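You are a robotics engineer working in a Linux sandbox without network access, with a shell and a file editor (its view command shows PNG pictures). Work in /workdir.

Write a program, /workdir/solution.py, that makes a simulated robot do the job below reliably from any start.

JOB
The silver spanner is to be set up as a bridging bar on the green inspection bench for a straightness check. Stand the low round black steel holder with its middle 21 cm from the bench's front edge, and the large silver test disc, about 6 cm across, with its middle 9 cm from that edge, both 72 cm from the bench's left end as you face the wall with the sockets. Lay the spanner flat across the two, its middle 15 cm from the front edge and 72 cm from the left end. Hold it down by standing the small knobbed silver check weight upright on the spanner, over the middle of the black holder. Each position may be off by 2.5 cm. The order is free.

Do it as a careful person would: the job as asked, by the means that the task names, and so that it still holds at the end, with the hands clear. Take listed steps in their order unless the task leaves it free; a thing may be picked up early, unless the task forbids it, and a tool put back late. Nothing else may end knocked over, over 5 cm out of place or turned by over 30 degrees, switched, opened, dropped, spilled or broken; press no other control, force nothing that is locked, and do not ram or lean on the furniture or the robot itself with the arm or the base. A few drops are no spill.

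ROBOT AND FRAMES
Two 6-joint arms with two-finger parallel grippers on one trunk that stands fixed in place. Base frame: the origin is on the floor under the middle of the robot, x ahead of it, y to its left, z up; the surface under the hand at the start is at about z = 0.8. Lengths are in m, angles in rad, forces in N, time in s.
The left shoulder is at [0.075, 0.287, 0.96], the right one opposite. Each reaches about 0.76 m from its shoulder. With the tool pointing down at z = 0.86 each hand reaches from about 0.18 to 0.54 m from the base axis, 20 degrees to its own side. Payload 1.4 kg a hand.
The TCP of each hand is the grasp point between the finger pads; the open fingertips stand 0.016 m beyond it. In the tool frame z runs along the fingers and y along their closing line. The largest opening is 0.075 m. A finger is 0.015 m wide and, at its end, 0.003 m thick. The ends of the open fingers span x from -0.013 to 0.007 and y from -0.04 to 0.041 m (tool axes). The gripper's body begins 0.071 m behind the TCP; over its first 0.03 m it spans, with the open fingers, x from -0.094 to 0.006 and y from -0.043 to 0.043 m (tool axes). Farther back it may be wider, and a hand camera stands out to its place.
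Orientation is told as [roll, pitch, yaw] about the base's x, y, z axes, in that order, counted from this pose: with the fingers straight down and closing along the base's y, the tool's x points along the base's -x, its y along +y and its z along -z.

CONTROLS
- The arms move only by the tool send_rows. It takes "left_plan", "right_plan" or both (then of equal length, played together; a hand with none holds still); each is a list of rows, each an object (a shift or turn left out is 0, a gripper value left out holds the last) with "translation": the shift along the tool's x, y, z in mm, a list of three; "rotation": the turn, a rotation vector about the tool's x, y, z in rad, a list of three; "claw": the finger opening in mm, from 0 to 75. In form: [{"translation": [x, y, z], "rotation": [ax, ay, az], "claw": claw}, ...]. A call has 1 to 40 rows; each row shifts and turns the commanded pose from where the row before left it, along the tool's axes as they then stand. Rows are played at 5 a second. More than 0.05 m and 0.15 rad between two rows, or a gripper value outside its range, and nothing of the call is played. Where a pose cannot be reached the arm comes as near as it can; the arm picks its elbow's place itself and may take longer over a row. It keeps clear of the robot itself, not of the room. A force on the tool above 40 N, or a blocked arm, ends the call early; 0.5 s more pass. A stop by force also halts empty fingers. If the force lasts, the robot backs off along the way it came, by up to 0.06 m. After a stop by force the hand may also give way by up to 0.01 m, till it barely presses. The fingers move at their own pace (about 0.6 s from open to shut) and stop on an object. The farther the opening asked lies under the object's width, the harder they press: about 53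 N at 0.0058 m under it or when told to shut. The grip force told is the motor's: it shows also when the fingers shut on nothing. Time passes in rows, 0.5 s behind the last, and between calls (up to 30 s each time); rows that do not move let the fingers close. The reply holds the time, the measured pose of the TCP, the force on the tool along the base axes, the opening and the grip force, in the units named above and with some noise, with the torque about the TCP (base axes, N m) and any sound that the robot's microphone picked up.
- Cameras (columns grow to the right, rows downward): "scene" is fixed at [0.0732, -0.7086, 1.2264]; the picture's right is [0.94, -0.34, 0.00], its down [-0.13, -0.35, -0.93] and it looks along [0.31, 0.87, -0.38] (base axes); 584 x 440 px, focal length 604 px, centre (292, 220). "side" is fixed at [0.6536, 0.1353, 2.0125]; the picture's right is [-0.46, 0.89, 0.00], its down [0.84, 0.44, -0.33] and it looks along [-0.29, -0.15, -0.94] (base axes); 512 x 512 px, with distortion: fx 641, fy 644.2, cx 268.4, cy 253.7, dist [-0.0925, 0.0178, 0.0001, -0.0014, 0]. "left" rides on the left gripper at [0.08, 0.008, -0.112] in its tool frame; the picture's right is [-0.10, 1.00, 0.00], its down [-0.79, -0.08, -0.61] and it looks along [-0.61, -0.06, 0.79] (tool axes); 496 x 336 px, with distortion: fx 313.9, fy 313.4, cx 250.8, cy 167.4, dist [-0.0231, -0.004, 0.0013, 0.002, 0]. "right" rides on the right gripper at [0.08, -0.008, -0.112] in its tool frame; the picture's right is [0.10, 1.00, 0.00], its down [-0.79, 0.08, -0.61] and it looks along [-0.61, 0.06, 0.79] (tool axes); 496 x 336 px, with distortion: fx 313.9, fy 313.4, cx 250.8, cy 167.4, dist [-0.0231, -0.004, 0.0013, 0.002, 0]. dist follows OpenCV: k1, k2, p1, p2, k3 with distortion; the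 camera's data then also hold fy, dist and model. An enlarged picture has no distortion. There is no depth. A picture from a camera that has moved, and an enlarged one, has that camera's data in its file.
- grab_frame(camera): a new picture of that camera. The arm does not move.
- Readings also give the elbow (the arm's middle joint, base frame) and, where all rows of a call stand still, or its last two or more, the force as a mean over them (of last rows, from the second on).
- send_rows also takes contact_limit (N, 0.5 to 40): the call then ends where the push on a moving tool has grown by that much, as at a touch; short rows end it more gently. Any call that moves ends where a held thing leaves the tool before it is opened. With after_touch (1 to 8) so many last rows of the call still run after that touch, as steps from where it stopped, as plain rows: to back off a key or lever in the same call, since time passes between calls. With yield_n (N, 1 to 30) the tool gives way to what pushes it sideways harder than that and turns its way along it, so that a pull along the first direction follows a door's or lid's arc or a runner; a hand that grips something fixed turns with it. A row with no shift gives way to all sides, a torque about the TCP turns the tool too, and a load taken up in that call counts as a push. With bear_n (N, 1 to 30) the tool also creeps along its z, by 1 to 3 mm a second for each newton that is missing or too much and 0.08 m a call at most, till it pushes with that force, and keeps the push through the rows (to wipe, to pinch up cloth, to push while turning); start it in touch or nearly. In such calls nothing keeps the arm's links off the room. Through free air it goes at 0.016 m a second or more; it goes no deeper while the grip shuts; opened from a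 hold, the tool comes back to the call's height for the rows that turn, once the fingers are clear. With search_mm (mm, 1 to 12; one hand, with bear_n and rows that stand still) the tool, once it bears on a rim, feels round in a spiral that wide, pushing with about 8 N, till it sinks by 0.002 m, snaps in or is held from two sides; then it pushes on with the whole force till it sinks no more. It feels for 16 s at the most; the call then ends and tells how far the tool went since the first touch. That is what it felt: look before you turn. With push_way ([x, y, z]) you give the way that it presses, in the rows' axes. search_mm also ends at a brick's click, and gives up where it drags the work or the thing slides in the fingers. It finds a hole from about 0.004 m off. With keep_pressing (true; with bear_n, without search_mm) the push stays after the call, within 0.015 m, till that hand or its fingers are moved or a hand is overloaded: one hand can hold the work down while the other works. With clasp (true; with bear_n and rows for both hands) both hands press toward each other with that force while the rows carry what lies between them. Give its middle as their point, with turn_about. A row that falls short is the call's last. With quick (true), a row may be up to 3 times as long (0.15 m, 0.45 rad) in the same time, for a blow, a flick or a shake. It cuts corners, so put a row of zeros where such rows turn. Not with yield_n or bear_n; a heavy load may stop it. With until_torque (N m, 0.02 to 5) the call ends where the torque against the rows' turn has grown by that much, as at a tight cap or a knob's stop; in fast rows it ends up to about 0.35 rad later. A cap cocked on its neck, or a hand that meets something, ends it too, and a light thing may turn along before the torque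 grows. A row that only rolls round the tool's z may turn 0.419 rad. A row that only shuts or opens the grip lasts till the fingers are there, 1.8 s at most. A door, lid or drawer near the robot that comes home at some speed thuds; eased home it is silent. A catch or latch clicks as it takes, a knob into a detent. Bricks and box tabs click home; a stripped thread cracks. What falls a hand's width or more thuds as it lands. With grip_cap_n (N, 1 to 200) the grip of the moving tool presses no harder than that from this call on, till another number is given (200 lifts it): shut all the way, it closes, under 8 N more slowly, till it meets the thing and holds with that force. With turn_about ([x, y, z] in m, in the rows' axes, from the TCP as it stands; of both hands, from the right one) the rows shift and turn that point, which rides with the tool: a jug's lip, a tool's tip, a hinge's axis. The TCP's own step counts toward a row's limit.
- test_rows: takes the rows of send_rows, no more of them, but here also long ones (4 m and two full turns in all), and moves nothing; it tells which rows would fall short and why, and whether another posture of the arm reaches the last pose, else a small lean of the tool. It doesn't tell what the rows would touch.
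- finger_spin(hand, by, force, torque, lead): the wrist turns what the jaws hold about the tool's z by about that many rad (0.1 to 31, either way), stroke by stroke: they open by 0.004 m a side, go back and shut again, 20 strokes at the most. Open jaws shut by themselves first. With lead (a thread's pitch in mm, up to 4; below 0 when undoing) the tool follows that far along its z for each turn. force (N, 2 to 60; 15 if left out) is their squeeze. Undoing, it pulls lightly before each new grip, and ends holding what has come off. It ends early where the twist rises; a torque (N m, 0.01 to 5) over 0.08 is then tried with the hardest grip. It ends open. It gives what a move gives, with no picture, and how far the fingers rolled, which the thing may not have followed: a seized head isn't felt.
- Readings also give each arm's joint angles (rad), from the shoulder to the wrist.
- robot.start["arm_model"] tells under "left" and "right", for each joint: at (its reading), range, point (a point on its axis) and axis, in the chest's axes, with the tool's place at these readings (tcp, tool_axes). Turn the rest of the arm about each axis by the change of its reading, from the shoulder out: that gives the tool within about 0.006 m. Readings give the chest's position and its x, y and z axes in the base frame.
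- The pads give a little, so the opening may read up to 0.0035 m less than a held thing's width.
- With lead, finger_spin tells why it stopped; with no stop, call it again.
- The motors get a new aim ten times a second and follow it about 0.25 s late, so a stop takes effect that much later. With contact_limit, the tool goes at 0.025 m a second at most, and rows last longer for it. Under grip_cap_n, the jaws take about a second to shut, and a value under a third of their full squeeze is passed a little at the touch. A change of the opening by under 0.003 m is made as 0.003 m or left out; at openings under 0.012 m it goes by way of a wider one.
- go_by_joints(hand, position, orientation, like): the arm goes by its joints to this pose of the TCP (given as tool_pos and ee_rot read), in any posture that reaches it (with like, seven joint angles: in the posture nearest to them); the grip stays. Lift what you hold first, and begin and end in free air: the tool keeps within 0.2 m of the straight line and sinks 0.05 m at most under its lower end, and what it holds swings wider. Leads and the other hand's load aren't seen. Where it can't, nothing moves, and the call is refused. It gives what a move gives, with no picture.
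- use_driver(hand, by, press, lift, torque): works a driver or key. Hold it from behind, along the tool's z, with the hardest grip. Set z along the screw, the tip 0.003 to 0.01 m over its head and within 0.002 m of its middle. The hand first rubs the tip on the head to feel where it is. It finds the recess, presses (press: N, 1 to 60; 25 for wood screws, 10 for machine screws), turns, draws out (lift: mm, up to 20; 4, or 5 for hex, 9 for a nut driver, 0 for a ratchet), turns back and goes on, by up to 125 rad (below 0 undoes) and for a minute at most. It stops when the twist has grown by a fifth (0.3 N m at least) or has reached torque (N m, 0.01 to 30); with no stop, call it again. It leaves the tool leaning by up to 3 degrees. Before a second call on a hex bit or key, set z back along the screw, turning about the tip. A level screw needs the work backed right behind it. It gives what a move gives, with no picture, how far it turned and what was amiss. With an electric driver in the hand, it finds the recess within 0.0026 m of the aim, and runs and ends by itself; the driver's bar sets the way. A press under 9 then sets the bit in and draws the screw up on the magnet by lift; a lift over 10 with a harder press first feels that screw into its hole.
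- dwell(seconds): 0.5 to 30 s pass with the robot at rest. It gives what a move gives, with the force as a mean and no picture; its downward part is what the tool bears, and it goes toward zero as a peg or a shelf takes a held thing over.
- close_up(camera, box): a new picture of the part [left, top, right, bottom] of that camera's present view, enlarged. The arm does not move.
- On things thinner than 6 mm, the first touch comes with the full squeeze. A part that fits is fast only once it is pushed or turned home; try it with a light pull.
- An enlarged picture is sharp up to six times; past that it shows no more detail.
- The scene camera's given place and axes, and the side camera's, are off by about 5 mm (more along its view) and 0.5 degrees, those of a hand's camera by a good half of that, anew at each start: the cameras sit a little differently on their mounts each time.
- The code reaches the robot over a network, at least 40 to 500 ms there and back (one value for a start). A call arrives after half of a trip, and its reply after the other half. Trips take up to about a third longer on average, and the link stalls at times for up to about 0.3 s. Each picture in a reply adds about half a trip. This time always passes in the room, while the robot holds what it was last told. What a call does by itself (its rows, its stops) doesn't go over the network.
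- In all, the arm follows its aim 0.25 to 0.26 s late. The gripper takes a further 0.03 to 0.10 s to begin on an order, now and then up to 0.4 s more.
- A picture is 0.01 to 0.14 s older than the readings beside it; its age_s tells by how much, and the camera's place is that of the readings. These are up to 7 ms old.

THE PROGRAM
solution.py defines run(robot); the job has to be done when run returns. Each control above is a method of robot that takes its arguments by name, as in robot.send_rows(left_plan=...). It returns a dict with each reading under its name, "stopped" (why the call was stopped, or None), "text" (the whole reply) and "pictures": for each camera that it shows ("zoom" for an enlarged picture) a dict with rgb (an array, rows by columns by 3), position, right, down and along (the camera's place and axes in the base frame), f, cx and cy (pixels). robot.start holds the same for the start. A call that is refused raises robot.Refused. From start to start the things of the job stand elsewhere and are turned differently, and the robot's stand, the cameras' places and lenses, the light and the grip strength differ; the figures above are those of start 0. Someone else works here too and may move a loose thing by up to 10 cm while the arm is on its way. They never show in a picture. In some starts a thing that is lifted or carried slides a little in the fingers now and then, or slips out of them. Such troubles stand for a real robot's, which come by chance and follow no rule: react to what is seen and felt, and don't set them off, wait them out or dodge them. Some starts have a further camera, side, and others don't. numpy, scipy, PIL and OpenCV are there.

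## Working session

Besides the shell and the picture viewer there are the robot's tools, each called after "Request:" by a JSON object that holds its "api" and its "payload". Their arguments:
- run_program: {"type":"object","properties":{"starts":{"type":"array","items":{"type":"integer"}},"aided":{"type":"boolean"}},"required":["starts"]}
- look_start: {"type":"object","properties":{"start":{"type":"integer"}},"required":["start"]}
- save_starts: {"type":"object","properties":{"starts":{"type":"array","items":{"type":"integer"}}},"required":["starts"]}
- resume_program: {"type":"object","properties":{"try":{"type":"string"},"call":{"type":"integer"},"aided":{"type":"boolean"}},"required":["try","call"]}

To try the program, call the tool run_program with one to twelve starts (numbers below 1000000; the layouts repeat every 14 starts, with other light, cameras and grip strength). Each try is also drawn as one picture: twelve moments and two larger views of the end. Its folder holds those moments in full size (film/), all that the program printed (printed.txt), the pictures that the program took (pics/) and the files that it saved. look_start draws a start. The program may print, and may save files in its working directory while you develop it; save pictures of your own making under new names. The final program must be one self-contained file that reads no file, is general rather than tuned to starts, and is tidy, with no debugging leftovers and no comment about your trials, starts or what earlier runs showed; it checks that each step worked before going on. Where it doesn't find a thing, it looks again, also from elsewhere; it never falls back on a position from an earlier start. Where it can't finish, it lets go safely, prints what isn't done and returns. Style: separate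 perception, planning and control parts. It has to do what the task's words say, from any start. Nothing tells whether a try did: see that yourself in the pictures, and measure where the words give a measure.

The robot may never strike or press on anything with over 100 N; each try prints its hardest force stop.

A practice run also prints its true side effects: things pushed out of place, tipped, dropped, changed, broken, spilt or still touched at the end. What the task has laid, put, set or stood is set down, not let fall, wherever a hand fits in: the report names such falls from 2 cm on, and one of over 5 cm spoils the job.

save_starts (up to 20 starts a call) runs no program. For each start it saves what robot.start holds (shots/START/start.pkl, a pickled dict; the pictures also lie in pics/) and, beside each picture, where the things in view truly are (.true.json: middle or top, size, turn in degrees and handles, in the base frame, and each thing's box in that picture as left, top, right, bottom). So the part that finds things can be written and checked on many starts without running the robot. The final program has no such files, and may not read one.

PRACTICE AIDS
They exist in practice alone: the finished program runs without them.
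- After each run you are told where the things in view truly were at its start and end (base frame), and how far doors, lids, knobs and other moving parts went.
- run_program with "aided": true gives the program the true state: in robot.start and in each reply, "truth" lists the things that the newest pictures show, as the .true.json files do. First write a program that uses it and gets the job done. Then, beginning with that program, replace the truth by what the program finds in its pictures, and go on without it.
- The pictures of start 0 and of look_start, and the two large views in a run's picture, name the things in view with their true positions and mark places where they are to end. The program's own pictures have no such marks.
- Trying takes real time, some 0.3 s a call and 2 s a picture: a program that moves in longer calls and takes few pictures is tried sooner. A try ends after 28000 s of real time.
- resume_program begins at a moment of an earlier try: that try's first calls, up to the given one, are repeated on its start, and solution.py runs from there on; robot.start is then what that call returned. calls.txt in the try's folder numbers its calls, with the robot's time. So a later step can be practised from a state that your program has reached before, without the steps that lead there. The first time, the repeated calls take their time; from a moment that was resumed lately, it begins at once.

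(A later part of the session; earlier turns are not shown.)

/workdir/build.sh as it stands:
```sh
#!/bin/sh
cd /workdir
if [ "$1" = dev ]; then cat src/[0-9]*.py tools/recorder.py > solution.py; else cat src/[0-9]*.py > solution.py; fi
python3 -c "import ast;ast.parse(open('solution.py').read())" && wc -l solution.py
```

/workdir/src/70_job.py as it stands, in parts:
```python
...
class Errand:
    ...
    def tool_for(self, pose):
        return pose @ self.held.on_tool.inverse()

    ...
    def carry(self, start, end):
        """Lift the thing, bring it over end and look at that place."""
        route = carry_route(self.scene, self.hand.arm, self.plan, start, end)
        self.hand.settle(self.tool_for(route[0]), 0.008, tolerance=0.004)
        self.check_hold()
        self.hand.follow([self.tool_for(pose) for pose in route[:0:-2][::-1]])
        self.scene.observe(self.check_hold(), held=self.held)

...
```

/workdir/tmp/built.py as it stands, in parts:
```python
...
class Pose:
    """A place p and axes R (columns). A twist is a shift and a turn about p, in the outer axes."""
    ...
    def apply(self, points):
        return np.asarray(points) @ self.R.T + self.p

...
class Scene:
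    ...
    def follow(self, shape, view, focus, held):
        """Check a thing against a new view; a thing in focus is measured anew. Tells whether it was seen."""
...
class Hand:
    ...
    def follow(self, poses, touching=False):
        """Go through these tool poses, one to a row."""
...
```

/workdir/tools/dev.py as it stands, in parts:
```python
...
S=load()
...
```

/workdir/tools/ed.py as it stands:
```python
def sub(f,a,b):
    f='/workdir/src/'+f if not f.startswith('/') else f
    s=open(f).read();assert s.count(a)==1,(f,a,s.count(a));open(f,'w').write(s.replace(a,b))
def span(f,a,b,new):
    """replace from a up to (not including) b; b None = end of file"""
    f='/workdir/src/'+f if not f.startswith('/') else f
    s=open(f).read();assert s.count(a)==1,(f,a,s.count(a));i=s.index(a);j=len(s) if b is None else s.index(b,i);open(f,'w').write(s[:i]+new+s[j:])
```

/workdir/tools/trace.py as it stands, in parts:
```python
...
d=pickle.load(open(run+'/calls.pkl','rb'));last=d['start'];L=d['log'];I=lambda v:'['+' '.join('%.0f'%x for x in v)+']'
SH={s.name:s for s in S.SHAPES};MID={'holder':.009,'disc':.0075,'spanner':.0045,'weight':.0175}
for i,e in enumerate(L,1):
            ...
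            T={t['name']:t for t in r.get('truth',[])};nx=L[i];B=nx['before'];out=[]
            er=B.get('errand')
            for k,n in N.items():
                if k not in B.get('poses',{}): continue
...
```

```bash
cd /workdir && cp -r src bak/src_b && for r in 011_start2 011_start6; do python3 tools/trace.py $r; echo; done
```

```text
39 r reach map h[-1 2 0] r80,86,86/1.0
41 r reach map h[0 1 0] r74,84,84/1.0
45 r check_hold  H[0 1 0] t0/0 z0 r78,90/0.7
48 r check_hold  H[-1 3 2] t0/0 z25 r92,92/0.7
49 80 r carry 6 cmd [-91.8 -61.7  -0.8] got [-82.5 -50.6  17.9] F [-3 -0 -1] w 0.0 stopped in row 6 (right hand): the held thing left the tool; the comma
53 r inspect map h[-1 2 0] r16,34,73/1.0 JUMP21
55 r reach map h[0 1 0] r75,84,84/1.0
58 r reach map h[0 1 0] r83,83,83/1.0
63 r check_hold  H[1 -0 -0] t1/0 z-0 r83,88/0.7
66 r check_hold  H[0 2 2] t0/2 z24 r84,92/0.7
68 r check_hold map H[0 1 -0] t0/2 z26 r82,92/0.7
71 r check_hold  H[-0 1 -2] t0/2 z7 r83,92/0.7
78 r inspect map h[-1 2 0] r71,72,72/1.0
80 r reach map w[-2 1 -0] r62,63,63/1.0
82 r reach map w[-2 2 -0] r55,56,56/1.0
86 r check_hold  W[-2 3 -0] t0/0 z0 r66,85/0.6
89 r check_hold  W[-1 2 1] t0/0 z27 r78,81/0.6
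91 r check_hold map W[-2 1 0] t0/0 z25 r79,80/0.6
93 r check_hold  W[-1 2 -1] t0/0 z9 r76,73/0.6
100 r inspect map w[-2 1 -0] r60,61,61/1.0
102 r reach map d[-3 0 0] r76,81,81/1.0
104 r reach map d[68 30 0] r2,2,22/1.0 MISSING
108 r inspect map d[-3 1 0] r1,3,75/1.0 JUMP77
110 r reach map d[-3 0 0] r81,82,82/1.0
114 r reach map d[-3 0 0] r80,82,82/1.0
118 r check_hold  D[-3 1 -0] t0/0 z0 r80,81/0.8
121 r check_hold  D[-2 2 2] t0/1 z27 r67,77/0.8
123 r check_hold map D[8 6 39] t3/0 z38 r-1,2/0.8
124 179 r set_down/settle 7 cmd [ -6.5  -7.4 -37.2] got [2.9 1.5 1.1] F [2 0 2] w 0.0 stopped in row 1 (right hand): the held thing left the tool; the comma
128 r inspect map d[-2 1 0] r22,51,75/1.0 JUMP14
131 l reach map s[0 0 0] r80,82,82/0.5
134 l reach map s[-2 0 0] r74,77,76/0.6
139 l check_hold  S[-2 1 0] t0/1 z-0
142 l check_hold  S[-3 2 2] t0/1 z26
144 l check_hold map S[-5 1 2] t1/1 z31
146 l check_hold  S[-4 1 1] t2/1 z25
152 l inspect map h[-1 1 0] r37,41/0.5 d[-2 2 0] r73,75,75/0.9 s[-1 1 2] r54,78,78/1.0
155 r reach map w[-3 1 -0] r64,64,64/1.0
157 r reach map w[-2 1 -0] r66,67,67/1.0
161 r check_hold  W[-2 1 -0] t0/0 z0 r62,76/0.6
164 r check_hold  W[-1 2 1] t0/0 z25 r74,82/0.6
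166 r check_hold map W[-1 1 -1] t1/1 z37 r63,73/0.6
168 r check_hold  W[-0 1 -1] t0/0 z32 r63,74/0.6
175 r inspect map h[-1 2 0] r51,68,68/0.5 d[-2 1 0] r62,65,65/0.9 s[-1 0 2] r61,68,68/0.9 w[-2 1 1] r36,52,40/1.0

40 l reach map h[5 -3 0] r77,86,86/0.9
45 l reach map h[4 -2 0] r54,60,60/1.0
49 l check_hold  H[2 -2 0] t1/0 z0 r33,27/0.7
53 l check_hold  H[3 -2 2] t1/1 z23 r23,15/0.8
55 l check_hold map H[4 -1 1] t1/2 z26 r36,34/0.8
60 l check_hold  H[4 -1 2] t0/2 z8 r53,46/0.8
66 l inspect map h[6 -1 0] r68,69,69/1.0
69 r reach map d[4 -3 0] r71,76,76/1.0
71 r reach map d[3 -2 0] r70,73,73/1.0
75 r check_hold  D[3 -2 0] t0/0 z-0 r70,66/0.8
79 r check_hold  D[10 -1 -1] t4/1 z24 r36,77/0.7
81 r check_hold map D[7 -3 -3] t1/5 z30 r78,87/0.8
84 r check_hold  D[7 -2 -3] t0/4 z9 r78,85/0.8
91 r inspect map d[4 -3 0] r57,79,79/1.0
94 l reach map s[-7 -3 0] r-0,0,90/0.5 JUMP64
98 l inspect map s[5 -3 0] r47,58,84/1.0 JUMP12
101 r reach map s[3 -3 0] r82,84,84/0.5
104 r reach map s[5 -3 0] r77,78,78/0.6
109 r check_hold  S[5 -4 0] t1/1 z0
112 r check_hold  S[4 -2 1] t0/1 z27
114 r check_hold map S[5 -3 -0] t2/1 z35
116 r check_hold  S[5 -3 1] t1/1 z26
123 r inspect map h[6 -1 0] r49,49,49/0.5 d[5 -3 0] r70,70,70/0.9 s[5 -4 1] r72,75,75/1.0
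125 r reach map w[5 -3 -0] r71,72,72/1.0
130 r reach map w[6 -2 -0] r70,70,70/1.0
135 r check_hold  W[6 -3 -1] t0/0 z-0 r64,71/0.7
139 r check_hold  W[6 -1 0] t0/0 z27 r64,77/0.6
141 r check_hold map W[2 -3 2] t2/0 z37 r58,73/0.6
144 r check_hold  W[4 -1 4] t0/1 z34 r77,77/0.7
150 r inspect map h[6 -1 0] r47,49,49/0.5 d[4 -3 0] r74,74,74/0.9 s[5 -4 1] r80,81,81/0.9 w[4 -3 1] r52,62,40/1.0
```

View /workdir/runs/011_start2/film.png

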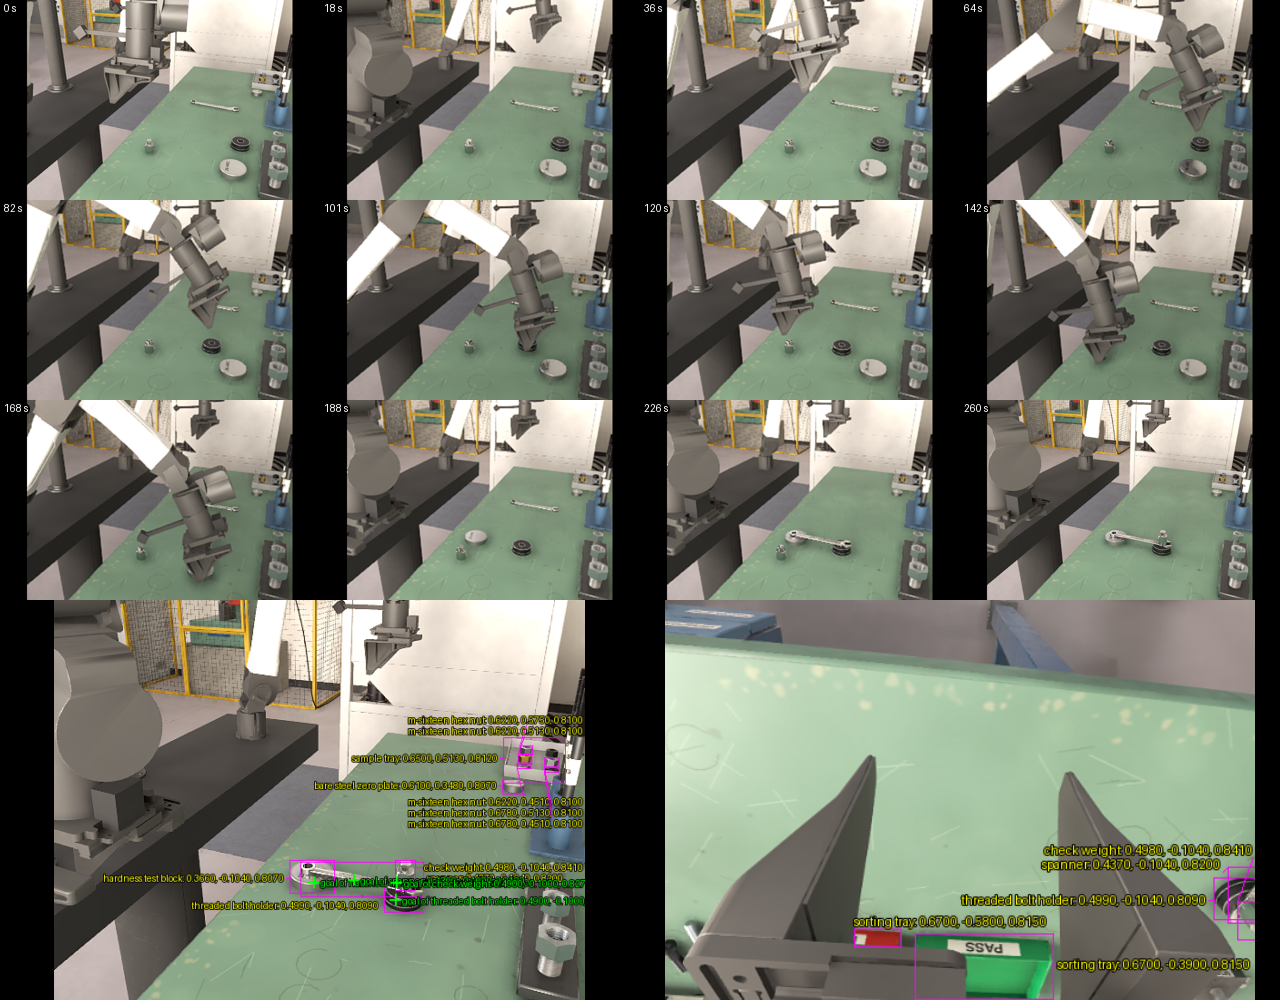

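```bash
cd /workdir && PYTHONPATH=tools python3 - <<'E'
from ed import *
f='70_job.py'
sub(f,"""        self.hand.follow([self.tool_for(pose) for pose in route[:0:-2][::-1]])
""","""        for leg in np.array_split(route[1:], 1 + len(route) // 8):
            self.hand.follow([self.tool_for(pose) for pose in leg[::-2][::-1]])
""")
f='/workdir/tools/trace.py'
sub(f,"                ns=[x","""                if held and n in T:
                    first=first if first and first[0]==k else (k,S.Pose(*er[2]));raw=S.Pose(*B['tools'][er[1]])@first[1]
                    if not np.allclose(raw.p,q.p): out.append('raw'+I((raw.apply([0,0,MID[k]])-T[n]['centre'])*1000)+'t%.0f'%np.degrees(raw.tilt))
                ns=[x""")
sub(f,"er=B.get('errand')","er=B.get('errand')\n            if not er or er[2] is None: first=None")
E
./build.sh dev; python3 tools/trace.py 011_start6 75 85;python3 tools/trace.py 011_start6 135 145
```

```text
1773 solution.pyTraceback (most recent call last):
  File "/workdir/tools/trace.py", line 23, in <module>
    first=first if first and first[0]==k else (k,S.Pose(*er[2]));raw=S.Pose(*B['tools'][er[1]])@first[1]
                   ^^^^^
NameError: name 'first' is not defined. Did you mean: 'list'?
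Traceback (most recent call last):
  File "/workdir/tools/trace.py", line 23, in <module>
    first=first if first and first[0]==k else (k,S.Pose(*er[2]));raw=S.Pose(*B['tools'][er[1]])@first[1]
                   ^^^^^
NameError: name 'first' is not defined. Did you mean: 'list'?
```

Request:
{"api": "run_program", "payload": {"starts": [3,4,7,8,9], "aided": true}}

```text
start 3: the program ran to its end; ended at 259 s after 169 calls; force stops 0; side effects: none; picture: runs/012_start3/film.png
truly, at the start (base frame, m): threaded bolt holder middle [0.596, -0.083, 0.809], turned -167.0 degrees; inspection bench front top [0.42, -0.05, 0.8], turned -90.0 degrees; hardness test block middle [0.593, -0.188, 0.807], turned -79.0 degrees; spanner middle [0.404, 0.188, 0.804], turned 0.0 degrees; check weight middle [0.34, -0.179, 0.818], turned 78.0 degrees; m-twenty-four gauged nut middle [0.68, -0.145, 0.855], turned -90.0 degrees; m-twenty gauged nut middle [0.68, -0.07, 0.854], turned -90.0 degrees; sorting tray middle [0.67, -0.34, 0.815], turned -90.0 degrees; m-sixteen gauged nut middle [0.68, 0.005, 0.853], turned -90.0 degrees
truly, at the end (base frame, m): threaded bolt holder middle [0.493, -0.053, 0.809], turned -151.0 degrees; inspection bench front top [0.42, -0.05, 0.8], turned -90.0 degrees; hardness test block middle [0.37, -0.051, 0.807], turned -35.0 degrees; spanner middle [0.427, -0.051, 0.82], turned 0.0 degrees; check weight middle [0.49, -0.052, 0.841], turned 87.0 degrees; torque wrench head middle [0.35, -0.756, 0.807], turned to 0.0 degrees (shut 0.0, open 14.0); m-sixteen hex nut middle [0.664, 0.53, 0.81], turned -54.0 degrees; m-sixteen hex nut middle [0.664, 0.468, 0.81], turned -67.0 degrees; bare steel zero plate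 middle [0.652, 0.365, 0.807], turned -83.0 degrees; m-sixteen hex bolt middle [0.67, -0.53, 0.813], turned -170.0 degrees
truly, parts that move: torque wrench head turns from 0 (shut) to 14 (open) degrees: 0 at the start, 0 to 0 on the way, 0 at the end; demagnetiser power switch turns from 0 (shut) to 90 (open) degrees: 0 at the start, 0 to 0 on the way, 0 at the end; coating thickness gauge zero button slides from 0 (shut) to 4 (open) mm: -0 at the start, -0 to -0 on the way, -0 at the end; coating thickness gauge power switch turns from 0 (shut) to 90 (open) degrees: 0 at the start, 0 to 0 on the way, 0 at the end; torque checker power switch turns from 0 (shut) to 90 (open) degrees: 0 at the start, 0 to 0 on the way, 0 at the end; torque checker clear button slides from 0 (shut) to 4 (open) mm: -0 at the start, -0 to -0 on the way, -0 at the end; torque checker hexagon turns from 0 (shut) to 12 (open) degrees: 0 at the start, 0 to 0 on the way, 0 at the end
The bridging bar is set up.

start 4: the program ran to its end; ended at 190 s after 156 calls; force stops 0; side effects: none; picture: runs/012_start4/film.png
truly, at the start (base frame, m): threaded bolt holder middle [0.624, 0.06, 0.809], turned 133.0 degrees; inspection bench front top [0.42, -0.05, 0.8], turned -90.0 degrees; hardness test block middle [0.582, -0.068, 0.807], turned 153.0 degrees; spanner middle [0.438, 0.157, 0.804], turned 0.0 degrees; check weight middle [0.324, -0.123, 0.818], turned -89.0 degrees; m-sixteen test stud middle [0.69, 0.159, 0.933], turned -90.0 degrees; m-sixteen test stud middle [0.69, 0.229, 0.933], turned -90.0 degrees; m-twenty-four gauged nut middle [0.68, -0.145, 0.855], turned -90.0 degrees; m-twenty gauged nut middle [0.68, -0.07, 0.854], turned -90.0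 degrees; m-sixteen test stud middle [0.69, 0.299, 0.933], turned -90.0 degrees; m-sixteen gauged nut middle [0.68, 0.005, 0.853], turned -90.0 degrees; stud rack middle [0.69, 0.229, 0.834], turned -90.0 degrees
truly, at the end (base frame, m): threaded bolt holder middle [0.495, -0.055, 0.809], turned 116.0 degrees; inspection bench front top [0.42, -0.05, 0.8], turned -90.0 degrees; hardness test block middle [0.372, -0.051, 0.807], turned 167.0 degrees; spanner middle [0.428, -0.054, 0.82], turned -1.0 degrees; check weight middle [0.493, -0.055, 0.841], turned -92.0 degrees; torque wrench head middle [0.35, -0.756, 0.807], turned to 0.0 degrees (shut 0.0, open 14.0); m-sixteen hex bolt middle [0.67, -0.53, 0.813], turned -170.0 degrees; sorting tray middle [0.67, -0.53, 0.815], turned -90.0 degrees; sorting tray middle [0.67, -0.34, 0.815], turned -90.0 degrees
truly, parts that move: torque wrench head turns from 0 (shut) to 14 (open) degrees: 0 at the start, 0 to 0 on the way, 0 at the end; demagnetiser power switch turns from 0 (shut) to 90 (open) degrees: 0 at the start, 0 to 0 on the way, 0 at the end; coating thickness gauge power switch turns from 0 (shut) to 90 (open) degrees: 0 at the start, 0 to 0 on the way, 0 at the end; coating thickness gauge zero button slides from 0 (shut) to 4 (open) mm: -0 at the start, -0 to -0 on the way, -0 at the end; torque checker power switch turns from 0 (shut) to 90 (open) degrees: 0 at the start, 0 to 0 on the way, 0 at the end; torque checker clear button slides from 0 (shut) to 4 (open) mm: -0 at the start, -0 to -0 on the way, -0 at the end; coating probe arm turns from 0 (shut) to 70 (open) degrees: 70 at the start, 70 to 70 on the way, 70 at the end
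The bridging bar is set up.

start 7: the program ran to its end; ended at 215 s after 153 calls; force stops 0; side effects: none; picture: runs/012_start7/film.png
truly, at the start (base frame, m): threaded bolt holder middle [0.54, 0.006, 0.809], turned -35.0 degrees; inspection bench front top [0.37, -0.1, 0.8], turned -90.0 degrees; hardness test block middle [0.568, -0.15, 0.807], turned 176.0 degrees; spanner middle [0.379, 0.101, 0.804], turned 0.0 degrees; check weight middle [0.255, -0.129, 0.818], turned 20.0 degrees; m-twenty-four gauged nut middle [0.63, -0.195, 0.855], turned -90.0 degrees; m-sixteen hex nut middle [0.572, 0.447, 0.81], turned -67.0 degrees; m-twenty gauged nut middle [0.63, -0.12, 0.854], turned -90.0 degrees; bare steel zero plate middle [0.56, 0.344, 0.807], turned -83.0 degrees; m-sixteen hex nut middle [0.572, 0.509, 0.81], turned -54.0 degrees; m-sixteen gauged nut middle [0.63, -0.045, 0.853], turned -90.0 degrees; m-sixteen hex nut middle [0.572, 0.571, 0.81], turned -38.0 degrees; sample tray middle [0.6, 0.509, 0.812], turned -90.0 degrees; sorting tray middle [0.62, -0.39, 0.815], turned -90.0 degrees; m-sixteen hex nut middle [0.628, 0.447, 0.81], turned -55.0 degrees; m-sixteen hex nut middle [0.628, 0.509, 0.81], turned -67.0 degrees
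truly, at the end (base frame, m): threaded bolt holder middle [0.444, -0.106, 0.809], turned -49.0 degrees; inspection bench front top [0.37, -0.1, 0.8], turned -90.0 degrees; hardness test block middle [0.322, -0.099, 0.807], turned -137.0 degrees; spanner middle [0.378, -0.104, 0.82], turned -4.0 degrees; check weight middle [0.442, -0.108, 0.841], turned -27.0 degrees; m-sixteen hex nut middle [0.572, 0.509, 0.81], turned -54.0 degrees; m-sixteen hex nut middle [0.572, 0.447, 0.81], turned -67.0 degrees; m-sixteen hex nut middle [0.572, 0.571, 0.81], turned -38.0 degrees; bare steel zero plate middle [0.56, 0.344, 0.807], turned -83.0 degrees; sample tray middle [0.6, 0.509, 0.812], turned -90.0 degrees; sorting tray middle [0.62, -0.39, 0.815], turned -90.0 degrees; m-sixteen hex nut middle [0.628, 0.509, 0.81], turned -67.0 degrees; m-sixteen hex nut middle [0.628, 0.447, 0.81], turned -55.0 degrees; m-sixteen hex nut middle [0.628, 0.571, 0.81], turned -81.0 degrees; m-sixteen hex bolt middle [0.62, -0.58, 0.813], turned -170.0 degrees; sorting tray middle [0.62, -0.58, 0.815], turned -90.0 degrees
truly, parts that move: coating thickness gauge power switch turns from 0 (shut) to 90 (open) degrees: 0 at the start, 0 to 0 on the way, 0 at the end; coating thickness gauge zero button slides from 0 (shut) to 4 (open) mm: -0 at the start, -0 to -0 on the way, -0 at the end; torque checker power switch turns from 0 (shut) to 90 (open) degrees: 0 at the start, 0 to 0 on the way, 0 at the end; torque checker clear button slides from 0 (shut) to 4 (open) mm: -0 at the start, -0 to -0 on the way, -0 at the end
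The bridging bar is set up.

start 8: the program ran to its end; ended at 200 s after 150 calls; force stops 0; side effects: none; picture: runs/012_start8/film.png
truly, at the start (base frame, m): threaded bolt holder middle [0.563, -0.121, 0.809], turned -4.0 degrees; inspection bench front top [0.42, -0.1, 0.8], turned -90.0 degrees; hardness test block middle [0.554, -0.205, 0.807], turned -7.0 degrees; spanner middle [0.494, 0.126, 0.804], turned 0.0 degrees; check weight middle [0.331, -0.163, 0.818], turned 125.0 degrees; m-twenty-four gauged nut middle [0.68, -0.195, 0.855], turned -90.0 degrees; m-twenty gauged nut middle [0.68, -0.12, 0.854], turned -90.0 degrees; m-sixteen gauged nut middle [0.68, -0.045, 0.853], turned -90.0 degrees
truly, at the end (base frame, m): threaded bolt holder middle [0.496, -0.101, 0.809], turned -14.0 degrees; inspection bench front top [0.42, -0.1, 0.8], turned -90.0 degrees; hardness test block middle [0.367, -0.103, 0.807], turned 0.0 degrees; spanner middle [0.432, -0.103, 0.82], turned 1.0 degrees; check weight middle [0.498, -0.099, 0.841], turned 120.0 degrees; torque wrench head middle [0.35, -0.806, 0.807], turned to 0.0 degrees (shut 0.0, open 14.0); sorting tray middle [0.67, -0.39, 0.815], turned -90.0 degrees; bare steel zero plate middle [0.63, 0.315, 0.807], turned -83.0 degrees; m-sixteen hex bolt middle [0.67, -0.58, 0.813], turned -170.0 degrees
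truly, parts that move: torque wrench head turns from 0 (shut) to 14 (open) degrees: 0 at the start, 0 to 0 on the way, 0 at the end; demagnetiser power switch turns from 0 (shut) to 90 (open) degrees: 0 at the start, 0 to 0 on the way, 0 at the end; torque checker power switch turns from 0 (shut) to 90 (open) degrees: 0 at the start, 0 to 0 on the way, 0 at the end; torque checker clear button slides from 0 (shut) to 4 (open) mm: -0 at the start, -0 to -0 on the way, -0 at the end; coating thickness gauge zero button slides from 0 (shut) to 4 (open) mm: -0 at the start, -0 to -0 on the way, -0 at the end; coating thickness gauge power switch turns from 0 (shut) to 90 (open) degrees: 0 at the start, 0 to 0 on the way, 0 at the end
The bridging bar is set up.

start 9: the program ran to its end; ended at 268 s after 180 calls; force stops 0; side effects: none; picture: runs/012_start9/film.png
truly, at the start (base frame, m): threaded bolt holder middle [0.493, 0.012, 0.809], turned -142.0 degrees; inspection bench front top [0.37, -0.05, 0.8], turned -90.0 degrees; hardness test block middle [0.57, -0.205, 0.807], turned 179.0 degrees; spanner middle [0.341, 0.181, 0.804], turned 0.0 degrees; check weight middle [0.287, -0.146, 0.818], turned 106.0 degrees; bare steel zero plate middle [0.6, 0.365, 0.807], turned -83.0 degrees; m-sixteen hex nut middle [0.612, 0.468, 0.81], turned -67.0 degrees; m-twenty-four gauged nut middle [0.63, -0.145, 0.855], turned -90.0 degrees; m-sixteen hex nut middle [0.612, 0.53, 0.81], turned -54.0 degrees; m-twenty gauged nut middle [0.63, -0.07, 0.854], turned -90.0 degrees; m-sixteen hex nut middle [0.612, 0.592, 0.81], turned -38.0 degrees; sample tray middle [0.64, 0.53, 0.812], turned -90.0 degrees; sorting tray middle [0.62, -0.34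, 0.815], turned -90.0 degrees; m-sixteen gauged nut middle [0.63, 0.005, 0.853], turned -90.0 degrees; m-sixteen hex nut middle [0.668, 0.468, 0.81], turned -55.0 degrees; m-sixteen test stud middle [0.68, 0.28, 0.933], turned -90.0 degrees
truly, at the end (base frame, m): threaded bolt holder middle [0.445, -0.055, 0.809], turned -151.0 degrees; inspection bench front top [0.37, -0.05, 0.8], turned -90.0 degrees; hardness test block middle [0.324, -0.047, 0.807], turned -113.0 degrees; spanner middle [0.379, -0.049, 0.82], turned -3.0 degrees; check weight middle [0.448, -0.052, 0.841], turned 92.0 degrees; torque wrench head middle [0.3, -0.756, 0.807], turned to 0.0 degrees (shut 0.0, open 14.0); m-sixteen hex nut middle [0.612, 0.468, 0.81], turned -67.0 degrees; m-sixteen hex nut middle [0.612, 0.53, 0.81], turned -54.0 degrees; m-sixteen hex bolt middle [0.62, -0.53, 0.813], turned -170.0 degrees; sorting tray middle [0.62, -0.53, 0.815], turned -90.0 degrees; m-sixteen hex nut middle [0.612, 0.592, 0.81], turned -38.0 degrees; bare steel zero plate middle [0.6, 0.365, 0.807], turned -83.0 degrees; sorting tray middle [0.62, -0.34, 0.815], turned -90.0 degrees; sample tray middle [0.64, 0.53, 0.812], turned -90.0 degrees; m-twelve hex bolt middle [0.62, -0.655, 0.808], turned -96.0 degrees; m-sixteen hex nut middle [0.668, 0.468, 0.81], turned -55.0 degrees
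truly, parts that move: torque wrench head turns from 0 (shut) to 14 (open) degrees: 0 at the start, 0 to 0 on the way, 0 at the end; demagnetiser power switch turns from 0 (shut) to 90 (open) degrees: 0 at the start, 0 to 0 on the way, 0 at the end; coating thickness gauge power switch turns from 0 (shut) to 90 (open) degrees: 0 at the start, 0 to 0 on the way, 0 at the end; coating thickness gauge zero button slides from 0 (shut) to 4 (open) mm: -0 at the start, -0 to -0 on the way, -0 at the end; torque checker power switch turns from 0 (shut) to 90 (open) degrees: 0 at the start, 0 to 0 on the way, 0 at the end; torque checker clear button slides from 0 (shut) to 4 (open) mm: -0 at the start, -0 to -0 on the way, -0 at the end
the right arm did not finish a move: stopped in row 4 (right hand): the held thing left the tool; the commanded pose is now the measured one; looking again
the holder is not where it was seen; looking again
The bridging bar is set up.
```

```bash
cd /workdir && sed -i 's/^SH={s.name/first=None;SH={s.name/' tools/trace.py && cat > tools/odd.py <<'E'
"""odd.py RUNPREFIX: only the unusual moments and the worst ratings of each run"""
import sys;sys.path.insert(0,'/workdir/tools')
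from dev import *
import subprocess,re
for run in sorted(glob.glob('/workdir/runs/'+sys.argv[1]+'*')):
    name=run.split('/')[-1]
    out=subprocess.run([sys.executable,'/workdir/tools/trace.py',name],capture_output=True,text=True)
    lines=out.stdout.splitlines();print('==',name,out.stderr[-200:])
    low={};zs=[];seenraw=0
    for l in lines:
        if any(k in l for k in('JUMP','MISSING','NOMAP','stopped','search')) or ('raw' in l and 'raw' not in prev): print('  ',l[:150])
        prev=l
        for k,a,b in re.findall(r' ([hdsw])(?:\[[^\]]*\])? r(-?\d+),(-?\d+)',l):
            if 'JUMP' not in l and 'MISS' not in l: low[k]=min(low.get(k,99),int(b))
        zs+=[(int(z),k) for k,z in re.findall(r' ([HDSW])\[[^\]]*\] t\S+ z(-?\d+)',l)]
    print('   lowest ratings',low,'highest carry',max(zs,default=0))
E
python3 tools/odd.py 012; python3 tools/odd.py 011
```

```text
== 012_start3 
   107 r check_hold map raw[3 -4 1]t1 D[6 -3 -4] t5/0 z21 r60,85/0.7
   lowest ratings {'h': 54, 'd': 51, 's': 76, 'w': 56} highest carry (41, 'W')
== 012_start4 
   lowest ratings {'h': 55, 'd': 60, 's': 72, 'w': 61} highest carry (36, 'W')
== 012_start7 
   lowest ratings {'h': 37, 'd': 53, 's': 67, 'w': 43} highest carry (36, 'W')
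== 012_start8 
   77 r check_hold  raw[0 -2 2]t0 D[4 -1 1] t1/0 z25 r55,76/0.7
   lowest ratings {'h': 44, 'd': 68, 's': 69, 'w': 54} highest carry (37, 'W')
== 012_start9 
   66 r reach NOMAP d[-8 2 0] r46,84,84/1.0
   70 r reach map d[-0 -0 0] r47,75,76/1.0 JUMP8
   79 124 r carry 4 cmd [-69.8  41.4   2.6] got [-53.8  33.   21.4] F [0 0 0] w 0.0 stopped in row 4 (right hand): the held thing left the tool; the comm
   83 r inspect map d[-1 1 0] r-3,-2,80/1.0 JUMP46
   101 r check_hold map h[137 -33 0] r31,32,46/1.0 JUMP143 D[-3 -0 -0] t0/0 z25 r88,65/0.7
   124 r reach map h[137 -33 0] r5,8,16/1.0 MISSING
   128 r inspect map h[-1 2 0] r-4,3,83/1.0 JUMP143
   171 r check_hold map raw[-1 1 4]t0 W[-2 1 1] t1/1 z34 r-2,62/0.6
   lowest ratings {'h': 58, 'd': 54, 's': 74, 'w': 58} highest carry (35, 'S')
== 011_start0 
   39 r reach NOMAP h[-4 -2 0] r30,86,86/0.9
   63 r reach map d[76 12 0] r-1,1/1.0 MISSING
   67 r inspect map d[-3 2 0] r-0,2,59/1.0 JUMP80
   lowest ratings {'h': 62, 'd': 70, 's': 74, 'w': 68} highest carry (39, 'W')
== 011_start2 
   49 80 r carry 6 cmd [-91.8 -61.7  -0.8] got [-82.5 -50.6  17.9] F [-3 -0 -1] w 0.0 stopped in row 6 (right hand): the held thing left the tool; the co
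   53 r inspect map h[-1 2 0] r16,34,73/1.0 JUMP21
   104 r reach map d[68 30 0] r2,2,22/1.0 MISSING
   108 r inspect map d[-3 1 0] r1,3,75/1.0 JUMP77
   124 179 r set_down/settle 7 cmd [ -6.5  -7.4 -37.2] got [2.9 1.5 1.1] F [2 0 2] w 0.0 stopped in row 1 (right hand): the held thing left the tool; the
   128 r inspect map d[-2 1 0] r22,51,75/1.0 JUMP14
   lowest ratings {'h': 41, 'w': 52, 'd': 65, 's': 68} highest carry (38, 'D')
== 011_start5 
   68 r reach NOMAP d[-1 2 0] r67,86,86/0.9
   137 r check_hold  raw[4 -0 0]t0 W[1 -0 2] t1/1 z27 r61,76/0.6
   lowest ratings {'h': 45, 'd': 56, 's': 68, 'w': 56} highest carry (38, 'W')
== 011_start6 
   79 r check_hold  raw[5 -2 1]t0 D[10 -1 -1] t4/1 z24 r36,77/0.7
   94 l reach map s[-7 -3 0] r-0,0,90/0.5 JUMP64
   98 l inspect map s[5 -3 0] r47,58,84/1.0 JUMP12
   141 r check_hold map raw[5 -2 1]t0 W[2 -3 2] t2/0 z37 r58,73/0.6
   lowest ratings {'h': 49, 'd': 70, 's': 75, 'w': 62} highest carry (37, 'W')
```

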